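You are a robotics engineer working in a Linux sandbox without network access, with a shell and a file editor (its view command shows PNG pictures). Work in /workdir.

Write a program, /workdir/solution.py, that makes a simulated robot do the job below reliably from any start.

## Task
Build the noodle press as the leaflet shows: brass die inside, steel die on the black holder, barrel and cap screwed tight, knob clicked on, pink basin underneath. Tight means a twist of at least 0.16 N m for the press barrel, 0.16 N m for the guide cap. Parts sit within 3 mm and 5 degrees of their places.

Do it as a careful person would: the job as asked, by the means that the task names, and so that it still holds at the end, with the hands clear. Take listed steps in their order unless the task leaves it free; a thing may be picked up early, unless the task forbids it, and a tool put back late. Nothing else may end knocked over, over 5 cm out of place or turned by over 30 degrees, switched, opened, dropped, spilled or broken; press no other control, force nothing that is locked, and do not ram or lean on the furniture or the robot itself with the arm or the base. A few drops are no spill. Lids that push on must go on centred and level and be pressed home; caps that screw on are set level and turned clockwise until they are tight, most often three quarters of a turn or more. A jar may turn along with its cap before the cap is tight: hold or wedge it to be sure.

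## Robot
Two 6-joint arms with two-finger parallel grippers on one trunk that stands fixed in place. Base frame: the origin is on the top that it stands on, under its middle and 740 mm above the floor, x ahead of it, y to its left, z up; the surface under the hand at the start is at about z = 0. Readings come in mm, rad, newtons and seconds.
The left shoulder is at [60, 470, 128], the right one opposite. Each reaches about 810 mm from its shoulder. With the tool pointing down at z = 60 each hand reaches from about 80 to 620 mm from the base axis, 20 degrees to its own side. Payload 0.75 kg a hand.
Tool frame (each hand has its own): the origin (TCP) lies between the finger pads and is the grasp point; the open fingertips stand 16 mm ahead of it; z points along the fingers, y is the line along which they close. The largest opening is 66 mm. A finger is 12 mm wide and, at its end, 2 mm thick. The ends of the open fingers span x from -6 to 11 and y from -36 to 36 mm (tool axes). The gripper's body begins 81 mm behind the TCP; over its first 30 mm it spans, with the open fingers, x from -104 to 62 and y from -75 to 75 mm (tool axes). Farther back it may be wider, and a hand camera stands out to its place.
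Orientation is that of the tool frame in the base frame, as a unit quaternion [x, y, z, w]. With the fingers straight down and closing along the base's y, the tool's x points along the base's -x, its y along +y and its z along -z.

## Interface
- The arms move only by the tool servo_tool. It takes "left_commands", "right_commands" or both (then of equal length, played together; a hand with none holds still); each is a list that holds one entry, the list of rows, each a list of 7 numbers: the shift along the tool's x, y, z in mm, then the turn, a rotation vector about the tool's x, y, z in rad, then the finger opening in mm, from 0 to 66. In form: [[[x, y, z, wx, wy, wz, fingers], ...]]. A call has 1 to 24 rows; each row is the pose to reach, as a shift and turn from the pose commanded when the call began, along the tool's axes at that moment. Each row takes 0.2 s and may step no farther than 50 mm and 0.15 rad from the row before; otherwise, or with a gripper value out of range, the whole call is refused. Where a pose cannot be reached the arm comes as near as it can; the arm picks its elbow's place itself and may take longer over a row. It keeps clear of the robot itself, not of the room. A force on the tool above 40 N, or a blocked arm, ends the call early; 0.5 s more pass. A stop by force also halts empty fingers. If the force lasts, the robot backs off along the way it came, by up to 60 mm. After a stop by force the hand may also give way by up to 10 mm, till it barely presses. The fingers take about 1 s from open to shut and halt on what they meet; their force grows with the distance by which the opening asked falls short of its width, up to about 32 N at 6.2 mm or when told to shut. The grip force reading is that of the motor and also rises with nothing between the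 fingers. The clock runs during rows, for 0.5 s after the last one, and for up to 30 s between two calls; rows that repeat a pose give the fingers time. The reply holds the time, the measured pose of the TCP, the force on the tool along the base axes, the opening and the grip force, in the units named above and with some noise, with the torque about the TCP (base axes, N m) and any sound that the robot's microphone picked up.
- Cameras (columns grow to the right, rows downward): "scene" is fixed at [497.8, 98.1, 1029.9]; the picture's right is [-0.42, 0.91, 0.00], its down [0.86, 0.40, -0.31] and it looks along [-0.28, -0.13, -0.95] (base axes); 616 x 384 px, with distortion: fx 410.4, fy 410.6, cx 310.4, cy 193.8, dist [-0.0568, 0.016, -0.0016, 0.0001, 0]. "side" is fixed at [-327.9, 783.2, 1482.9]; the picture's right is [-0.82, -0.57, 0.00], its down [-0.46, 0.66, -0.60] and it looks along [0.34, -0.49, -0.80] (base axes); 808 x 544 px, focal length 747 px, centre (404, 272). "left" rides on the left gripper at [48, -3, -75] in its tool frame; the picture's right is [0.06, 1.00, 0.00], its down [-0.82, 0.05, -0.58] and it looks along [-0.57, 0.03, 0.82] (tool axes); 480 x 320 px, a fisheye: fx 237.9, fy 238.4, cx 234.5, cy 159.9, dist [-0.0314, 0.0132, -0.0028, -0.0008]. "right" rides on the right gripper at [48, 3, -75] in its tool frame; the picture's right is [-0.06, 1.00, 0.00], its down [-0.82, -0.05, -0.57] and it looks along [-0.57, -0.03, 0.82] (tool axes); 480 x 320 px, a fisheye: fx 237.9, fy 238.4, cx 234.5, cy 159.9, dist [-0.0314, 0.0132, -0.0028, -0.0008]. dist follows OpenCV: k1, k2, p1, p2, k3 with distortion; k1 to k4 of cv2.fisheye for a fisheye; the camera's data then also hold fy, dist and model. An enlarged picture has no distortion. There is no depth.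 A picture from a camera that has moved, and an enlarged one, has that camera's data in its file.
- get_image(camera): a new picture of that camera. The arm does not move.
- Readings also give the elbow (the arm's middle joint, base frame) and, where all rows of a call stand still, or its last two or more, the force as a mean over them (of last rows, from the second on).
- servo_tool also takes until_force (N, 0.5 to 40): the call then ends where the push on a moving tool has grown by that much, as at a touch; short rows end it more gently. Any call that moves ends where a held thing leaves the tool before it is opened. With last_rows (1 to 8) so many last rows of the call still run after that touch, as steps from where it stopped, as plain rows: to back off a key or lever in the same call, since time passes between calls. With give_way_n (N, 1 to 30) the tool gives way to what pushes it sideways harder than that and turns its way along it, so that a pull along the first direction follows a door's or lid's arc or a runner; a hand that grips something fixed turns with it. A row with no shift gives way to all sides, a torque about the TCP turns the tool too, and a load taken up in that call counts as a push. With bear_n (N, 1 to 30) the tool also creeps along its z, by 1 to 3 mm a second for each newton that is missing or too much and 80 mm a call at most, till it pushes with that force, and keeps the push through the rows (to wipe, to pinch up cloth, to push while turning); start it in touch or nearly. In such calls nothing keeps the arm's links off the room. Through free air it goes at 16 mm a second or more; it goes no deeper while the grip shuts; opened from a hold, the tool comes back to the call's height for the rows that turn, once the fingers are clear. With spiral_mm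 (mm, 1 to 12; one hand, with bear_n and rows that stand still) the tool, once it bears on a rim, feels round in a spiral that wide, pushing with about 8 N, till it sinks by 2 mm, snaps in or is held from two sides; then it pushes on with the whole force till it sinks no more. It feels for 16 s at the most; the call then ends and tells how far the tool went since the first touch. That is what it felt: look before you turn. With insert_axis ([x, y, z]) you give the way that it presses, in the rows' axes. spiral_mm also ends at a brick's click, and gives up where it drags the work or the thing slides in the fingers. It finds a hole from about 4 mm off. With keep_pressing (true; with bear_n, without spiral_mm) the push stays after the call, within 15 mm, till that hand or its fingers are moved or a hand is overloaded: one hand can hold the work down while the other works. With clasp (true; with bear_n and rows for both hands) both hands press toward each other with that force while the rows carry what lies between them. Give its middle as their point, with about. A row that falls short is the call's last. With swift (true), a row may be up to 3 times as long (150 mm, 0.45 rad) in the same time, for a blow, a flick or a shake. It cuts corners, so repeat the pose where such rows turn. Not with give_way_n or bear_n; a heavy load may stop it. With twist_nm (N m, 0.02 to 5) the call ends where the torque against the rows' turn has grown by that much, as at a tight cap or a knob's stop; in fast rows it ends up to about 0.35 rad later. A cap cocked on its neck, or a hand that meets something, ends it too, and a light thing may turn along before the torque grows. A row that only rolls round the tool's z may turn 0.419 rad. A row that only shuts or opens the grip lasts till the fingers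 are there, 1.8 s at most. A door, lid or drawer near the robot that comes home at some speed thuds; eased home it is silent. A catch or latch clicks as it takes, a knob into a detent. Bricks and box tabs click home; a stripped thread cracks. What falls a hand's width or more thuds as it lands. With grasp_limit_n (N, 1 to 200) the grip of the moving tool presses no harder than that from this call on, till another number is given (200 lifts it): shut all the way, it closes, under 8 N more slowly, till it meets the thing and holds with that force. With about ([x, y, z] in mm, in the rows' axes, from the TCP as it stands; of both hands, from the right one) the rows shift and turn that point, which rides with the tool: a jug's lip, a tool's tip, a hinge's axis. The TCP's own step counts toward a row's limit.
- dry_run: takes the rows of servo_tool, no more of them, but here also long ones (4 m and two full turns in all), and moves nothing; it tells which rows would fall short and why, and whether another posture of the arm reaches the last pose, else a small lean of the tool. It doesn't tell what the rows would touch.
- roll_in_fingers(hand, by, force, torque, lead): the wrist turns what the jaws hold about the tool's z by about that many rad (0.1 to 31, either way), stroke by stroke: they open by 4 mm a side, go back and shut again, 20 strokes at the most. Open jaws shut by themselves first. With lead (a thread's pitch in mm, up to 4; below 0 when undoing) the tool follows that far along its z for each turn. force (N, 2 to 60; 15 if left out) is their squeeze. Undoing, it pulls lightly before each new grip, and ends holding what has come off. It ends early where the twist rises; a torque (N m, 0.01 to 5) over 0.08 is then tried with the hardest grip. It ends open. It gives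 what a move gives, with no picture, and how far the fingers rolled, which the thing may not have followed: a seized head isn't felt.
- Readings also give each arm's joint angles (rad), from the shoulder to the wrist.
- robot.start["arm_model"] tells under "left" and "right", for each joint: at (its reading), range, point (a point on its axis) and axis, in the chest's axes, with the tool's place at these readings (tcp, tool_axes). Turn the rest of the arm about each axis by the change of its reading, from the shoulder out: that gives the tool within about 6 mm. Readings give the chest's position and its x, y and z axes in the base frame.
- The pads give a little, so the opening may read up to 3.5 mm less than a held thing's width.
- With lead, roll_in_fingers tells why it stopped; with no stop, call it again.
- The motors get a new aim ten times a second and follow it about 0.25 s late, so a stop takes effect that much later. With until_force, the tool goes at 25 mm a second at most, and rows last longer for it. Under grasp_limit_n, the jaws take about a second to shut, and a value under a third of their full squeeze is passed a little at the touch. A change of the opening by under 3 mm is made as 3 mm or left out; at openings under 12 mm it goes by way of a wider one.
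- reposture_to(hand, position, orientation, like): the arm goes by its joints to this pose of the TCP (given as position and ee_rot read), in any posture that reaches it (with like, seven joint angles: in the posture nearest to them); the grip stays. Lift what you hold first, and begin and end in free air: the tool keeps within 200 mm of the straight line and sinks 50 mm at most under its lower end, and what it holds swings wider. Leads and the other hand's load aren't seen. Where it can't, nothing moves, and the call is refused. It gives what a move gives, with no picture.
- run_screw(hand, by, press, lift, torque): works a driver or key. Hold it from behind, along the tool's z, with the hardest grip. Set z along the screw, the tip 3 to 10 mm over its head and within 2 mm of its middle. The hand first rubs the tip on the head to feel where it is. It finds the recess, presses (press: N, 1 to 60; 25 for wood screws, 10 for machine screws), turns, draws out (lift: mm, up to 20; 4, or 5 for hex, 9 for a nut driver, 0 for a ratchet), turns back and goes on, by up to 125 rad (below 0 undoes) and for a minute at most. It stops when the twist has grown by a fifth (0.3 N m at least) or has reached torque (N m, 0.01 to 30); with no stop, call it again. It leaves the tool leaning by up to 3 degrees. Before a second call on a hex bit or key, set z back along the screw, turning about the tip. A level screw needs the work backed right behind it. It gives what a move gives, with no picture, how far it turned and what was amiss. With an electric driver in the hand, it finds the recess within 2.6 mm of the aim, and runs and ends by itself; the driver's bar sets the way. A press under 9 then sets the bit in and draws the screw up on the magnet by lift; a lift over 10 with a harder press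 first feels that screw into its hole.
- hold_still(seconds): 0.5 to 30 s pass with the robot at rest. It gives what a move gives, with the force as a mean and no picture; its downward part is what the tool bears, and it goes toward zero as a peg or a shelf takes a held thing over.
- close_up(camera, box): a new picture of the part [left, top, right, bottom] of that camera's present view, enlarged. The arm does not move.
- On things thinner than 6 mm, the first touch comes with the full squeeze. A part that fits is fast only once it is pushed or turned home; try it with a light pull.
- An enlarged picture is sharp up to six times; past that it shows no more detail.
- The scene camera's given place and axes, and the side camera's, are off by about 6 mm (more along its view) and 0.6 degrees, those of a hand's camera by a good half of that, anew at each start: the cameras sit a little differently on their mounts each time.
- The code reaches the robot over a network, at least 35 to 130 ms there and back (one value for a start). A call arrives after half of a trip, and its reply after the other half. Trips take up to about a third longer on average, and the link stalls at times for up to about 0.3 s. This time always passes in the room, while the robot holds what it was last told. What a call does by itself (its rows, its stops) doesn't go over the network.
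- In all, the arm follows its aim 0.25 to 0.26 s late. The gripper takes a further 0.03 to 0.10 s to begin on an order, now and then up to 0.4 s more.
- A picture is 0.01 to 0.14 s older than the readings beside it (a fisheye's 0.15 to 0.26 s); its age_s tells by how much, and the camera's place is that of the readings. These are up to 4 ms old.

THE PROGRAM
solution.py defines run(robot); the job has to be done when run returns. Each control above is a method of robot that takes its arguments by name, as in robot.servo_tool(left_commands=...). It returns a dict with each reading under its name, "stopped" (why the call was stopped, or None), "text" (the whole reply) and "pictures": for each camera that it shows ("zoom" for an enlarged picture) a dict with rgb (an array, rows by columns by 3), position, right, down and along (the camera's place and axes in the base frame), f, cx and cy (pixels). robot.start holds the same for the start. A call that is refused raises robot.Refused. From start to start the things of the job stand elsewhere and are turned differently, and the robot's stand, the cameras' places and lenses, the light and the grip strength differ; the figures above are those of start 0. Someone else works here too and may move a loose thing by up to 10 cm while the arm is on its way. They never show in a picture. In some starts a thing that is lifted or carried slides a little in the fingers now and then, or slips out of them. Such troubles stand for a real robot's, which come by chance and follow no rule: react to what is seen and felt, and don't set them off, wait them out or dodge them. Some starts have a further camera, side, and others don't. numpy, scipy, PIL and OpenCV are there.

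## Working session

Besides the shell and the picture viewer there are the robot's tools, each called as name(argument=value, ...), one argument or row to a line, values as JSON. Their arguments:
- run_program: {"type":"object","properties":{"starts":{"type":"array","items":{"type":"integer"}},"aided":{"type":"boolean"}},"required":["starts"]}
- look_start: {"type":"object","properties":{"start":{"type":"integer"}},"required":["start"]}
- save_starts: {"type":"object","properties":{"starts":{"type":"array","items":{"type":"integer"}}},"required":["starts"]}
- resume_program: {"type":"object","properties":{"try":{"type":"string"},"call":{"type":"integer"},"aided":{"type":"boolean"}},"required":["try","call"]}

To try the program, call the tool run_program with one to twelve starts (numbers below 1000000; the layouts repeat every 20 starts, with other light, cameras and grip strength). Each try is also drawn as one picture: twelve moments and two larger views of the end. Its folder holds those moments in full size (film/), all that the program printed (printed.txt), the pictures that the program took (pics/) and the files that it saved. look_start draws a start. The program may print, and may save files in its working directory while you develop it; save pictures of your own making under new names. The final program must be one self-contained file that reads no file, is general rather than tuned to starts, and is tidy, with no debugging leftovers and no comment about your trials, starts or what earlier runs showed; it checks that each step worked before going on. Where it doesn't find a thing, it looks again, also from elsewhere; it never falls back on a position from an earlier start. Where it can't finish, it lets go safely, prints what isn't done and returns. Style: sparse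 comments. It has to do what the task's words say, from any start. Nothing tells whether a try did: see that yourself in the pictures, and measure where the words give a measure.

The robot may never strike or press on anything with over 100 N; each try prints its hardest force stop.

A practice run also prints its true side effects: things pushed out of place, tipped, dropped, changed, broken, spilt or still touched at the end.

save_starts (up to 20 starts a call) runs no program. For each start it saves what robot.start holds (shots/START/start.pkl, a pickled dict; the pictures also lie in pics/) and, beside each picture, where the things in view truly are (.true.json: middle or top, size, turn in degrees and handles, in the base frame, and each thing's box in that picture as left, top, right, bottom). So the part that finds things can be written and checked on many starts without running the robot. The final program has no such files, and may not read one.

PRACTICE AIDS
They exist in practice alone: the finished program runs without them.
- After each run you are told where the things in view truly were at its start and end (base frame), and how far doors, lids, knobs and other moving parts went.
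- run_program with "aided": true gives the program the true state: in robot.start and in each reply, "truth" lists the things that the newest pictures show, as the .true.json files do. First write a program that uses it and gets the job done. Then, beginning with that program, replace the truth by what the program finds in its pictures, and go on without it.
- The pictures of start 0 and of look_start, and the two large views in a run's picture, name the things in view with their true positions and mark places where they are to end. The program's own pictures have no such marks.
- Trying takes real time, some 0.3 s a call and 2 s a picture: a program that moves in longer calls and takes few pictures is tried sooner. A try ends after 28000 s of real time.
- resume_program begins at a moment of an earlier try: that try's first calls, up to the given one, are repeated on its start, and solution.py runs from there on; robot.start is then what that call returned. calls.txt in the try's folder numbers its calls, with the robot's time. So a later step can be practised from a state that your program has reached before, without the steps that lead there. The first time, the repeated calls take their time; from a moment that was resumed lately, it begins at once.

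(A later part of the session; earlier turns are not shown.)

```bash
cd /workdir && cat src/e_job.py; cat dev/stub.py dev/rec.py dev/build.sh
```

```text
# ---------------------------------------------------------------- the job


def grasp(part, lean, height=None):
    """The tool's pose in a part's frame."""
    R = attitude(0, lean)
    return frame(((height or part.hold) + 3 * abs(np.sin(lean))) * Z - R @ part.pad, R)


def backed(T, d):
    return T @ frame(-d * Z)


def yaws(T, step=10):
    """A turned part's pose at each turn about its axis, from the one with its y level."""
    start = np.arctan2(T[2, 1], T[2, 0]) if abs(T[2, 2]) < 0.9 else -np.arctan2(T[1, 0], T[0, 0])
    return np.array([T @ frame(R=rot((start + a) * Z)) for a in np.arange(0, 360, step) * DEG])


class Job:
    def __init__(self, robot):
        self.robot = robot
        self.arms = self.left, self.right = Arm(robot, "left"), Arm(robot, "right")
        self.parts = Basin(), SteelDie(), BrassDie(), Barrel(), Plunger(), Cap(), Knob()
        self.basin, self.steel, self.brass, self.barrel, self.plunger, self.cap, self.knob = self.parts
        self.stand, self.room = None, [lambda P: P[..., 2], *robot_solids()]

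    def things(self, *without):
        return [solid for part in self.parts if part.pose is not None and part not in without for solid in part.solids(part.pose)]

    def solids(self, arm, *without):
        other = self.left if arm is self.right else self.right
        return [*self.room, *Stand().solids(self.stand), *self.things(*without), other.solid()]

    def sight(self, arm, *without):
        """Takes a picture and corrects the arm's pose by the stand in it."""
        view = arm.look()
        others = self.things(*without) + (arm.held.solids(view.tool @ arm.holding) if arm.held else [])
        seen, share = fit([view], Stand(), self.stand, [5, 5, 5, 0.015, 0.015, 0.015], [6, 4, 2.5, 1.5], others)
        self.note("sight", share, carry(seen, NECK) - carry(self.stand, NECK))
        if share > 0.55:
            arm.calibrate(view, seen, self.stand)
            arm.trim = self.stand @ inv(seen) @ view.T @ inv(arm.view(view.pic).T)
        return arm.view(view.pic)

    def measure(self, arm, part, view, T, spread, reach, axes=np.eye(3)):
        zoom = arm.zoom(view, carry(T, part.middle), max(1.2 * part.radius, 0.6 * part.height) + reach)
        others = self.things(part)
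        U, share = part.locate(zoom, T, spread, reach, others, axes)
        self.note("measure " + part.name, share, carry(U, part.middle) - carry(T, part.middle), rotvec(frame(R=rot(swing(T[:3, 2], U[:3, 2])))) / DEG, show=(zoom, part, U, others))
        return U, share

    def postures(self, arm, tools, ways, solids, width, margin=0.0):
        """Rates tool poses by how well the arm takes each of the ways (functions of a pose) from them."""
        q = np.stack([arm.joints_for(way(tools)) for way in ways], 1)
        room = arm.room(q).min(1) - 9 * (np.ptp(q, axis=1).max(1) > 1.2)
        clear = np.full(len(tools), -99.0)
        ok = room > margin
        if ok.any():
            clear[ok] = arm.clearance(q[ok], solids, width).min(1)
        cost = 4 * np.maximum(0, 0.3 - room) + 0.1 * np.maximum(0, 20 - clear) + 0.15 * np.abs(q[:, 0, 3]) + 0.1 * np.abs(q[:, 0, 5])
        return np.where(ok & (clear > 3), cost, np.inf)

    def pick_postures(self, arm, part, G):
        tools = yaws(part.pose) @ G
        ways = [lambda T: T, lambda T: backed(T, 30), lambda T: backed(T, 70), lambda T: shifted(T, 50 * Z)]
        return tools, self.postures(arm, tools, ways, self.solids(arm, part)[1:], part.opening)

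    def mount_postures(self, arm, part, G):
        tools = yaws(self.stand @ frame(part.seat)) @ G
        ways = [lambda T: T, lambda T: shifted(T, (part.entry + 15) * Z), lambda T: backed(T, 25)]
        return tools, self.postures(arm, tools, ways, self.solids(arm, part), part.across + 12)

    def choose(self, part, leans, arms):
        options = []
        for arm in arms:
            for lean, dislike in leans:
                G = grasp(part, lean)
                cost = dislike + self.pick_postures(arm, part, G)[1].min()
                if np.isfinite(cost):
                    options.append((cost + self.mount_postures(arm, part, G)[1].min(), arm, lean))
        return min(options, key=lambda option: option[0], default=(np.inf, None, None))

    def pick(self, arm, part, lean):
        G = grasp(part, lean)
        tools, cost = self.pick_postures(arm, part, G)
        if not np.isfinite(cost.min()):
            raise Trouble(f"no way to take the {part.name}")
        tool = tools[cost.argmin()]
        arm.opening = part.opening
        arm.go(arm.joints_for(backed(tool, 70)), self.solids(arm))
        for back, reach in ((25, 14), (0, 3)):
            T, share = self.measure(arm, part, arm.look(), part.pose, [reach, reach, 4, 0.02, 0.02, 0.2], reach)
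            part.pose = T
            tool = min(yaws(part.rested(T), 2) @ G, key=lambda U: gap(U, tool)[1])
            arm.straight(backed(tool, back))
        arm.settle(tool, part.pad, 1.0, 1.2, 4)
        before = inv(arm.pose) @ part.pose
        arm.grip(0)
        self.note("gripped", arm.width, arm.reply[arm.side + "_finger_force"], carry(inv(arm.pose), carry(part.pose, part.hold * Z)))
        before[1, 3] -= carry(before, part.hold * Z)[1]
        arm.held, arm.holding, part.pose = part, before, None
        arm.straight(shifted(arm.pose, 50 * Z))
        self.check_hold(arm, arm.look())

    def check_hold(self, arm, view):
        T, share = self.measure(arm, arm.held, view, view.tool @ arm.holding, [3, 1, 3, 0.03, 0.1, 0.03], 4, view.tool[:3, :3])
        arm.holding = inv(view.tool) @ T

    def load(self, arm):
        balls = arm.held.balls()
        return np.c_[carry(arm.holding, balls[:, :3]), balls[:, 3]]

    def upright(self, arm, foot, near):
        """The tool's pose, turned as near is, that holds the part upright with its foot at a place."""
        T = near @ arm.holding
        T = turned(T, swing(T[:3, 2], Z), T[:3, 3])
        return frame(foot, T[:3, :3]) @ inv(arm.holding)

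    def align(self, arm, part):
        tools, cost = self.mount_postures(arm, part, inv(arm.holding))
        if not np.isfinite(cost.min()):
            raise Trouble(f"no way to set the {part.name} on")
        seat = carry(self.stand, part.seat)
        arm.go(arm.joints_for(shifted(tools[cost.argmin()], (part.entry + 15) * Z)), self.solids(arm), self.load(arm))
        for height in (5, 5):
            self.check_hold(arm, self.sight(arm))
            tool = self.upright(arm, seat + (part.entry + height) * Z, arm.pose)
            self.note("off", carry(arm.pose @ arm.holding, 0 * Z) - seat, tilt(arm.pose @ arm.holding) / DEG)
            arm.settle(tool, arm.holding[:3, 3])
        return self.upright(arm, seat, tool)

    def release(self, arm):
        part = arm.held
        arm.follow([arm.joints], rest=True)
        part.pose, arm.held = arm.pose @ arm.holding, None
        arm.grip(min(66, part.across + 14))
        arm.straight(backed(arm.pose, 30))

    def plan_strokes(self, part):
        """The arm, grasp and range of turns about the neck that give long strokes with little lean."""
        options = []
        angles = -np.arange(0, 720, 10) * DEG
        for arm in self.arms:
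            for lean in np.arange(-40, 41, 5) * DEG:
                G = grasp(part, lean, part.turning)
                tools = np.array([self.stand @ frame(part.seat, rot(a * Z)) @ G for a in angles])
                good = np.isfinite(self.postures(arm, tools, [lambda T: T, lambda T: shifted(T, 6 * Z)], self.solids(arm, part), 66, 0.05))
                entry = np.isfinite(self.postures(arm, tools, [lambda T: backed(T, 25)], self.solids(arm, part), 66))
                q = arm.joints_for(tools)
                for first in np.flatnonzero(good[:36]):
                    last = first
                    while last < first + 24 and good[last + 1] and np.abs(q[last + 1] - q[last]).max() < 0.5:
                        last += 1
                    if last > first + 3 and entry[first:last + 1].any():
                        options.append((12 / (last - first) + 2 * abs(lean) - 0.1 * arm.room(q[first:last + 1]).min(), arm, G, angles[first], angles[last]))
        if not options:
            raise Trouble(f"no way to turn the {part.name}")
        return min(options, key=lambda option: option[0])[1:]

    def screw(self, part):
        arm, G, first, last = self.plan_strokes(part)
        self.note("strokes", arm.side, tilt(G) / DEG, first / DEG, last / DEG)
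        other = self.left if arm is self.right else self.right
        other.go(other.park, self.solids(other))
        foot = carry(self.stand, part.seat)

        def arc(a, b, sink=0.0):
            n = int(abs(b - a) / 0.12) + 1
            return arm.joints_for(np.array([frame(foot - k * sink * Z, rot((a + k * (b - a)) * Z)) @ G for k in np.arange(1, n + 1) / n]))

        angle = (first + last) / 2
        arm.opening = 66
        arm.go(arm.joints_for(backed(frame(foot, rot(angle * Z)) @ G, 25)), self.solids(arm))
        self.sight(arm)
        arm.straight(frame(foot, rot(angle * Z)) @ G)
        for stroke in range(16):
            arm.follow(arc(angle, first))
            view = self.sight(arm)
            T, share = self.measure(arm, part, view, frame(foot), [1, 1, 3, 0.01, 0.01, 0.01], 3)
            foot[2] = T[2, 3]
            part.pose = frame(foot)
            arm.settle(frame(foot, rot(first * Z)) @ G, part.pad, 0.7, 1.5, 4)
            arm.grip(0)
            sink = (first - last) / np.pi
            stopped = arm.follow(arc(first, last, sink), rest=False, twist_nm=0.3)
            twist = np.dot(arm.reply[arm.side + "_moment"], arm.motor_pose[:3, 2])
            angle = first - (first - rotvec(arm.pose @ inv(G))[2] + 0.3) % (2 * np.pi) + 0.3
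            self.note("stroke", stroke, foot[2], arm.width, angle / DEG, twist, arm.reply[arm.side + "_wrist_force"], stopped)
            foot[2] -= (first - angle) / np.pi
            arm.follow([arm.joints])
            arm.grip(66)
            if stopped:
                break
        arm.follow(arc(angle, (first + last) / 2))
        arm.straight(backed(arm.pose, 25))
        T, share = self.measure(arm, part, self.sight(arm), frame(foot), [1, 1, 3, 0.01, 0.01, 0.01], 3)
        self.note("height", T[2, 3])
        part.pose = frame(foot)
        arm.go(arm.park, self.solids(arm))

import pickle, time
np.set_printoptions(suppress=True, linewidth=200, precision=2)
NAMES = dict(zip(("basin", "steel die", "brass die", "barrel", "plunger", "cap", "knob"), ("noodle basin", "coarse die", "fine die", "press barrel", "press plunger", "guide cap", "wooden knob")))
SHOTS = []
def dev_overlay(view, model, T, others=()):
    E = visible_edges(view, model, T, others); im = view.rgb.copy()
    if len(E):
        sc = view.scale(carry(T, model.middle)); P, uv, n, off, f = seek_edges(view, E, T, max(2, .8 * sc))
        for u, g, ok in zip(uv, off, f): cv2.circle(im, tuple(int(round(x * 8)) for x in u), 8, (0, 255, 0) if ((ok > 0) & (abs(g) < max(.9, .3 * sc))).any() else (0, 80, 255), -1, cv2.LINE_AA, 3)
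    return im[::-1, ::-1] if view.tool is not None else im
LOG = open("log.txt", "w")
def note(self, *a, show=None):
    n = len(getattr(self.robot, "log", ()))
    txt = " ".join(f"{x:.2f}" if isinstance(x, float) else str(x) for x in a)
    if show is not None:
        cv2.imwrite(f"o{n:04d}.jpg", dev_overlay(*show)[..., ::-1])
    print(n, txt, file=LOG, flush=True)
Job.note = note
def ortho(view, centre, half, z, step):
    a = np.arange(-half, half + 0.01, step)
    P = np.stack([*np.meshgrid(centre[0] + a, centre[1] + a, indexing="ij"), np.full((len(a), len(a)), z)], -1)
    uv = view.project(P)
    return P, view.sample(uv), view.inside(uv)
def guess(view, c, half):
    P, t, ok = ortho(view, c, half, 84, 2)
    red = ((t[..., 1] > 0.5) & (t[..., 2] < 0.2) & ok).astype(np.float32)
    x, y = np.mgrid[-46:47:2, -46:47:2]; r = np.hypot(x, y)
    k = ((r > 24) & (r < 36)) * 1.0 - (r < 20) - ((r > 39) & (r < 45) & (x < 20))
    sc = cv2.filter2D(red, -1, k.astype(np.float32))
    return frame(P.reshape(-1, 3)[sc.argmax()] * [1, 1, 0])
def prepare(job, sides=("right", "left")):
    robot = job.robot; L, R = job.arms
    T = {t["name"]: t for t in robot.start["truth"]}
    lf = np.array(T["leaflet"]["centre"])
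    leaf = convex(frame(lf * [1, 1, 0]), [((-105, 0, 0), (-1, 0, .45)), ((0, 0, 275), Z), ((0, 225, 0), Y), ((0, -225, 0), -Y)])
    solids = robot_solids() + [box(ORIGIN, (-900, -900, -100), (900, 900, 125)), leaf]
    for A, sg in ((L, 1), (R, -1)):
        A.find_fingers(robot.start["pictures"][A.side])
        A.park = A.joints_for(frame((300, 450 * sg, 300), DOWN)); A.go(A.park, solids)
    S = None
    c = np.array([lf[0] - 250, 20, 0])
    for A in [a for a in (R, L) if a.side in sides]:
        done = []
        for k, far in enumerate((330, 280, 240, 220, 220, 220)):
            Q = A.viewpoints(c + [0, -15, 40], far, solids, sides=(-.25, 0, .25) if k else (0,))
            Q = Q[np.abs(Q[:, 5]) < 1.6]
            if not len(Q): continue
            q = Q[np.argmax(np.linalg.norm((Q[:, None] - done) * [3, 2, 2, 1.5, 1.5, .7], axis=2).min(1))] if done else Q[np.abs(Q[:, 5]).argmin()]
            done.append(q); A.go(q, solids)
            v = A.look()
            G = guess(v, c, 120) if k == 0 else S
            seen, share = fit([v], Stand(), G, [20, 20, 15, .06, .06, .06], [16, 12, 8, 5, 3, 2] if k < 3 else [12, 8, 5, 3, 2])
            if S is None: S = frame(seen[:3, 3] * [1, 1, 0]); c = S[:3, 3]
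            if share > .5: A.calibrate(v, seen, S)
        A.go(A.park, solids)
    job.stand = S; job.room.append(leaf)
    job.shift = shift = np.mean([a.errors[12:15] for a in job.arms if a.side in sides], 0) * [1, 1, 0]
    job.room[1:-1] = [lambda P, s=s: s(P - shift) for s in job.room[1:-1]]
    for part in job.parts:
        t = T[NAMES[part.name]]; p = np.array(t["centre"]) + shift
        part.pose = frame(p, rot(t["yaw"] * DEG * Z) @ rot(93 * DEG * Y)) @ frame(-part.middle) if part is job.barrel else frame(p * [1, 1, 0])
def truth(job, *names):
    r = job.robot.get_image(camera="scene")
    for t in r.get("truth", []):
        if any(n in t["name"] for n in names): job.note("TRUTH", {k: v for k, v in t.items() if k not in ("name", "size")})
import pickle, time
class Recorder:
    def __init__(s, robot):
        s.robot, s.start, s.Refused = robot, robot.start, robot.Refused
        s.log = [("start", {}, s.strip(robot.start))]
    def strip(s, r): return {**r, "pictures": {k: {a: b for a, b in p.items() if a != "rgb"} for k, p in r.get("pictures", {}).items()}}
    def __getattr__(s, name):
        def call(**kw):
            try: r = getattr(s.robot, name)(**kw)
            except s.Refused as e:
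                s.log.append((name, kw, str(e))); raise
            s.log.append((name, kw, s.strip(r))); return r
        return call
_run = run
def run(robot):
    r = Recorder(robot)
    try: _run(r)
    except Exception as e:
        import traceback
        print("CRASH", repr(e)[:300], [f"{f.name}:{f.lineno}" for f in traceback.extract_tb(e.__traceback__)][-5:])
    finally: pickle.dump(r.log, open("calls.pkl", "wb"))
#!/bin/sh
# build.sh [extra dev files]: concatenates src into solution.py
cd /workdir; cat src/*.py > dev/core.py; cat src/*.py "$@" > solution.py
```

```bash
cd /workdir && cat dev/x3.py dev/util.py dev/l2.py dev/d3.py dev/ov.py dev/calls.py; ls runs | tail -30; cat shots/0/pics/*scene*.true.json | head -c 3000
```

```text
def txt(r): return " / ".join(l for l in r["text"].split("\n") if not l.startswith(("t:", "left_", "right_", "chest", "left joints", "right joints")))[:600]
def set_on(job, A, part, step=3, deeper=2):
    tool = job.align(A, part)
    st = A.straight(shifted(tool, -deeper * Z), step)
    job.note("seated", st, carry(A.pose @ A.holding, 0 * Z) - carry(job.stand, part.seat), A.reply[A.side + "_wrist_force"], txt(A.reply))
    job.check_hold(A, job.sight(A))
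    job.note("seated", carry(A.pose @ A.holding, 0 * Z) - carry(job.stand, part.seat))
def do(job, part, leans, arms, **k):
    cost, A, lean = job.choose(part, leans, arms); job.note("choice", part.name, cost, lean)
    job.pick(A, part, lean); set_on(job, A, part, **k); return A
def run(robot):
    job = Job(robot); prepare(job); L, R = job.arms
    up = [(a * DEG, abs(a) / 30) for a in range(0, 50, 5)]
    do(job, job.brass, up, [R]); job.release(R); R.go(R.park, job.solids(R))
    do(job, job.barrel, [(a * DEG, abs(abs(a) - 50) / 50) for a in range(-90, 91, 10) if abs(a) > 30], [L]); job.release(L)
    job.screw(job.barrel); truth(job, "barrel")
    do(job, job.plunger, up[4:], [R], step=6); job.release(R); R.go(R.park, job.solids(R)); truth(job, "plunger")
    do(job, job.cap, up, [R], step=6, deeper=4); job.release(R); R.go(R.park, job.solids(R)); truth(job, "cap")
    job.cap.seat = job.cap.pose[2, 3] * Z
    job.screw(job.cap); truth(job, "cap", "plunger")
    A = do(job, job.knob, up, [R], deeper=0)
    for k in range(8):
        st = A.send([shifted(A.aim, -2 * Z)] * 2)
        job.note("press", st, carry(A.pose @ A.holding, 0 * Z) - carry(job.stand, job.knob.seat), A.reply["right_wrist_force"], txt(A.reply))
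        if st or "click" in A.reply["text"]: break
    job.check_hold(A, job.sight(A)); job.release(R); R.go(R.park, job.solids(R)); truth(job, "knob", "plunger")
import sys,glob,pickle,json; sys.path.insert(0,'/workdir/dev')
from core import *
np.set_printoptions(suppress=True,linewidth=200,precision=2)
def overlay(view,model,T,others=(),k=1,crop=None,flip=False,size=None):
    E=visible_edges(view,model,T,others); im=view.rgb
    if crop:
        c=view.project(carry(T,model.middle)); h=crop*view.scale(carry(T,model.middle)); k=size/(2*h); o=c-h
        im=cv2.warpAffine(im,np.array([[k,0,-o[0]*k],[0,k,-o[1]*k]]),(size,size),flags=cv2.INTER_CUBIC)
    else: o=np.zeros(2)-.5+.5/k; im=cv2.resize(im,None,fx=k,fy=k,interpolation=cv2.INTER_CUBIC)
    im=np.ascontiguousarray(im)
    if len(E):
        sc=view.scale(carry(T,model.middle))
        P,uv,n,off,f=seek_edges(view,E,T,max(2,.8*sc))
        for u,g,ok in zip(uv,off,f):
            cv2.circle(im,tuple(int(round(x*8)) for x in (u-o)*k),8,(0,255,0) if ((ok>0)&(abs(g)<max(.9,.3*sc))).any() else (0,80,255),-1,cv2.LINE_AA,3)
    return im[::-1,::-1] if flip else im
def sheet(path,ims,cols,labels=None):
    h=max(i.shape[0] for i in ims); w=max(i.shape[1] for i in ims); rows=(len(ims)+cols-1)//cols
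    M=np.zeros((rows*h,cols*w,3),np.uint8)
    for k,i in enumerate(ims):
        i=np.ascontiguousarray(i).copy()
        if labels: cv2.putText(i,str(labels[k]),(3,14),0,0.45,(255,0,255),1)
        M[k//cols*h:k//cols*h+i.shape[0],k%cols*w:k%cols*w+i.shape[1]]=i
    cv2.imwrite(path,M[...,::-1])
def loadpic(path):
    d=json.load(open(path+'.json')); d={k:(np.array(v) if isinstance(v,list) else v) for k,v in d.items()}
    d['rgb']=cv2.imread(path+'.png')[...,::-1].copy(); return d
class Replay:
    """plays back a recorded run"""
    class Refused(Exception): pass
    def __init__(s,d):
        s.d=d; s.log=pickle.load(open(d+'/calls.pkl','rb')); s.files=sorted(glob.glob(d+'/pics/*.png'),key=lambda f:(int(f.split('/')[-1].split('_')[0]),f)); s.n=0
        s.start=s.log[0][2]
        for k,p in s.start['pictures'].items(): p['rgb']=cv2.imread(f'{d}/pics/000_{k}.png')[...,::-1].copy()
        s.files=[f for f in s.files if '/000_' not in f]; i=0
        for name,kw,r in s.log[1:]:
            if isinstance(r,dict):
                for k,p in r['pictures'].items(): p['file']=s.files[i]; i+=1
    def reply(s,n):
        r=s.log[n][2]
        if isinstance(r,str): raise s.Refused(r)
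        return {**r,'pictures':{k:{**p,'rgb':cv2.imread(p['file'])[...,::-1].copy()} for k,p in r['pictures'].items()}}
    def __getattr__(s,name):
        def call(**kw):
            s.n+=1
            if s.n>=len(s.log) or s.log[s.n][0]!=name: raise SystemExit(f'replay ends at {s.n} {name}')
            return s.reply(s.n)
        return call
from util import *
NK={0:(324,57),1:(184,77),2:(269,26),3:(387,6),4:(324,10),5:(222,18),6:(381,14),7:(229,13),8:(371,25),9:(333,-44),10:(222,48),11:(310,61),12:(326,19),13:(312,74),14:(318,62),15:(360,2),16:(273,7),17:(321,69),18:(173,57),19:(321,-1)}
def scene(n):
    d=glob.glob(f'runs/00[78]_start{n+20}')[0]; T,log=pickle.load(open(d+'/log.pkl','rb')); return T,log
if __name__=='__main__':
  ims=[];lab=[]
  for n in (0,1,3,5,7,8,9,10,13,15,18,19):
    T,log=scene(n); v=View(log[0][2]); lf=np.array(T['leaflet']['centre'])
    x,y=np.meshgrid(np.arange(850,-200,-4.),np.arange(750,-750,-4.),indexing='ij')
    im=v.sample(v.project(np.stack([x,y,0*x],-1)),v.rgb).copy()
    def px(p): return int((750-p[1])/4),int((850-p[0])/4)
    for dx in (100,150,200): cv2.line(im,px((lf[0]+dx,750)),px((lf[0]+dx,-750)),(0,0,255),1)
    for yy in (-600,600): cv2.line(im,px((850,yy)),px((-200,yy)),(0,255,0),1)
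    cv2.line(im,px((-50,750)),px((-50,-750)),(0,255,0),1)
    ims.append(im); lab.append(f'{n} {lf[0]:.0f} {lf[0]-NK[n][0]:.0f}')
  sheet('v/a.png',ims,4,lab)
from l2 import *
import time,collections
PARTS={'fine die':BrassDie,'coarse die':SteelDie,'guide cap':Cap,'wooden knob':Knob,'press plunger':Plunger,'press barrel':Barrel,'noodle basin':Basin}
L=pickle.load(open('dev/layouts.pkl','rb'))
for n in range(20):
    T,log=scene(n); v=View(log[0][2]); row=[]; t=time.time()
    for name,C in PARTS.items():
        B=blobs(v,C.colour,*C.patch,most=30); c=np.array(L[n][name]['centre'])
        d=[np.hypot(*(b-c)[:2]) for b in B]; i=[k for k,x in enumerate(d) if x<40]
        row.append(f"{i[0] if i else '-'}/{len(B)}")
    print(n,row,round(time.time()-t,1))
from util import *
d=sys.argv[1]; fs=sorted(glob.glob(d+'/o*.jpg')); a,b=(int(sys.argv[2]),int(sys.argv[3])) if len(sys.argv)>3 else (0,10000); w=int(sys.argv[4]) if len(sys.argv)>4 else 300
fs=[f for f in fs if a<=int(f[-8:-4])<=b][:20]; ims=[cv2.imread(f)[...,::-1] for f in fs]
sheet('v/a.png',[cv2.resize(i,(w*i.shape[1]//max(i.shape[:2]),w*i.shape[0]//max(i.shape[:2])),interpolation=cv2.INTER_AREA) for i in ims],max(1,min(len(ims),1250//w)),[f[-8:-4] for f in fs])
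from util import *
d=sys.argv[1]; c=pickle.load(open(d+'/calls.pkl','rb'))
a,b=(int(sys.argv[2]),int(sys.argv[3])) if len(sys.argv)>3 else (len(c)-int(sys.argv[2]),len(c))
for i in range(a,min(b,len(c))):
    n,kw,r=c[i]
    side='left' if 'left_commands' in kw or kw.get('hand')=='left' else 'right'
    o={k:(np.round(v,2).tolist() if not isinstance(v,str) else v) for k,v in kw.items() if 'commands' not in k}
    if side+'_commands' in kw: rows=kw[side+'_commands'][0]; o['rows']=(len(rows),np.round(rows[-1],2).tolist())
    print(i,n,side[0],o)
    if isinstance(r,str): print('   REFUSED',r); continue
    if side+'_position' in r:
        print('   t',r['t'],r[side+'_position'],'F',r[side+'_wrist_force'],'M',r[side+'_moment'],'w',r[side+'_gripper_width'],r[side+'_finger_force'],*( ['q',r[side+'_joint angles']] if 'q' in sys.argv else []))
        x=[l for l in r['text'].split('\n') if not l.startswith(('t:','left_','right_','chest','left joints','right joints'))]
        if x or r['stopped']: print('   >>',r['stopped'],'|',' / '.join(x)[:420])
    elif n=='dry_run': print('   ',r['text'][:400])
014_start7
015_start10
015_start13
015_start19
015_start2
015_start4
015_start7
016_start7
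017_start7
018_start10
018_start13
018_start19
018_start2
018_start4
018_start7
019_start10
019_start13
019_start19
019_start2
020_start13
020_start19
020_start2
021_start10
021_start2
022_start10
023_start10
024_start10
024_start2
025_start10
025_start2
{"time_s": 0.0, "things": [{"name": "noodle basin", "centre": [194.0, 246.0, 24.0], "size": [140.0, 136.0, 47.0], "yaw": -32.0, "tilt": 0, "foot_top_z": [0.0, 47.0], "box": [391, 230, 448, 268]}, {"name": "fine die", "centre": [108.0, -89.0, 8.0], "size": [42.0, 42.0, 15.0], "yaw": -36.0, "tilt": 0, "foot_top_z": [0.0, 15.0], "box": [302, 153, 317, 169]}, {"name": "coarse die", "centre": [309.0, -384.0, 8.0], "size": [42.0, 42.0, 15.0], "yaw": 93.0, "tilt": 0, "foot_top_z": [0.0, 15.0], "box": [169, 174, 185, 190]}, {"name": "press plunger", "centre": [37.0, -164.0, 63.0], "size": [42.0, 42.0, 125.0], "yaw": 88.0, "tilt": 0, "foot_top_z": [0.0, 125.0], "box": [288, 106, 304, 137]}, {"name": "press barrel", "centre": [363.0, 224.0, 27.0], "size": [56.0, 56.0, 85.0], "yaw": 172.0, "tilt": 93, "foot_top_z": [-4.0, 57.0], "box": [364, 279, 402, 322]}, {"name": "guide cap", "centre": [256.0, -160.0, 11.0], "size": [57.0, 57.0, 21.0], "yaw": 75.0, "tilt": 0, "foot_top_z": [0.0, 21.0], "box": [252, 192, 272, 211]}, {"name": "wooden knob", "centre": [528.0, -245.0, 18.0], "size": [46.0, 46.0, 36.0], "yaw": 95.0, "tilt": 0, "foot_top_z": [0.0, 36.0], "box": [168, 269, 188, 289]}, {"name": "leaflet", "centre": [561.0, 34.0, 133.0], "size": [420.0, 193.0, 265.0], "yaw": -95.0, "tilt": 0, "foot_top_z": [0.0, 265.0], "box": [148, 263, 374, 393]}]}
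```

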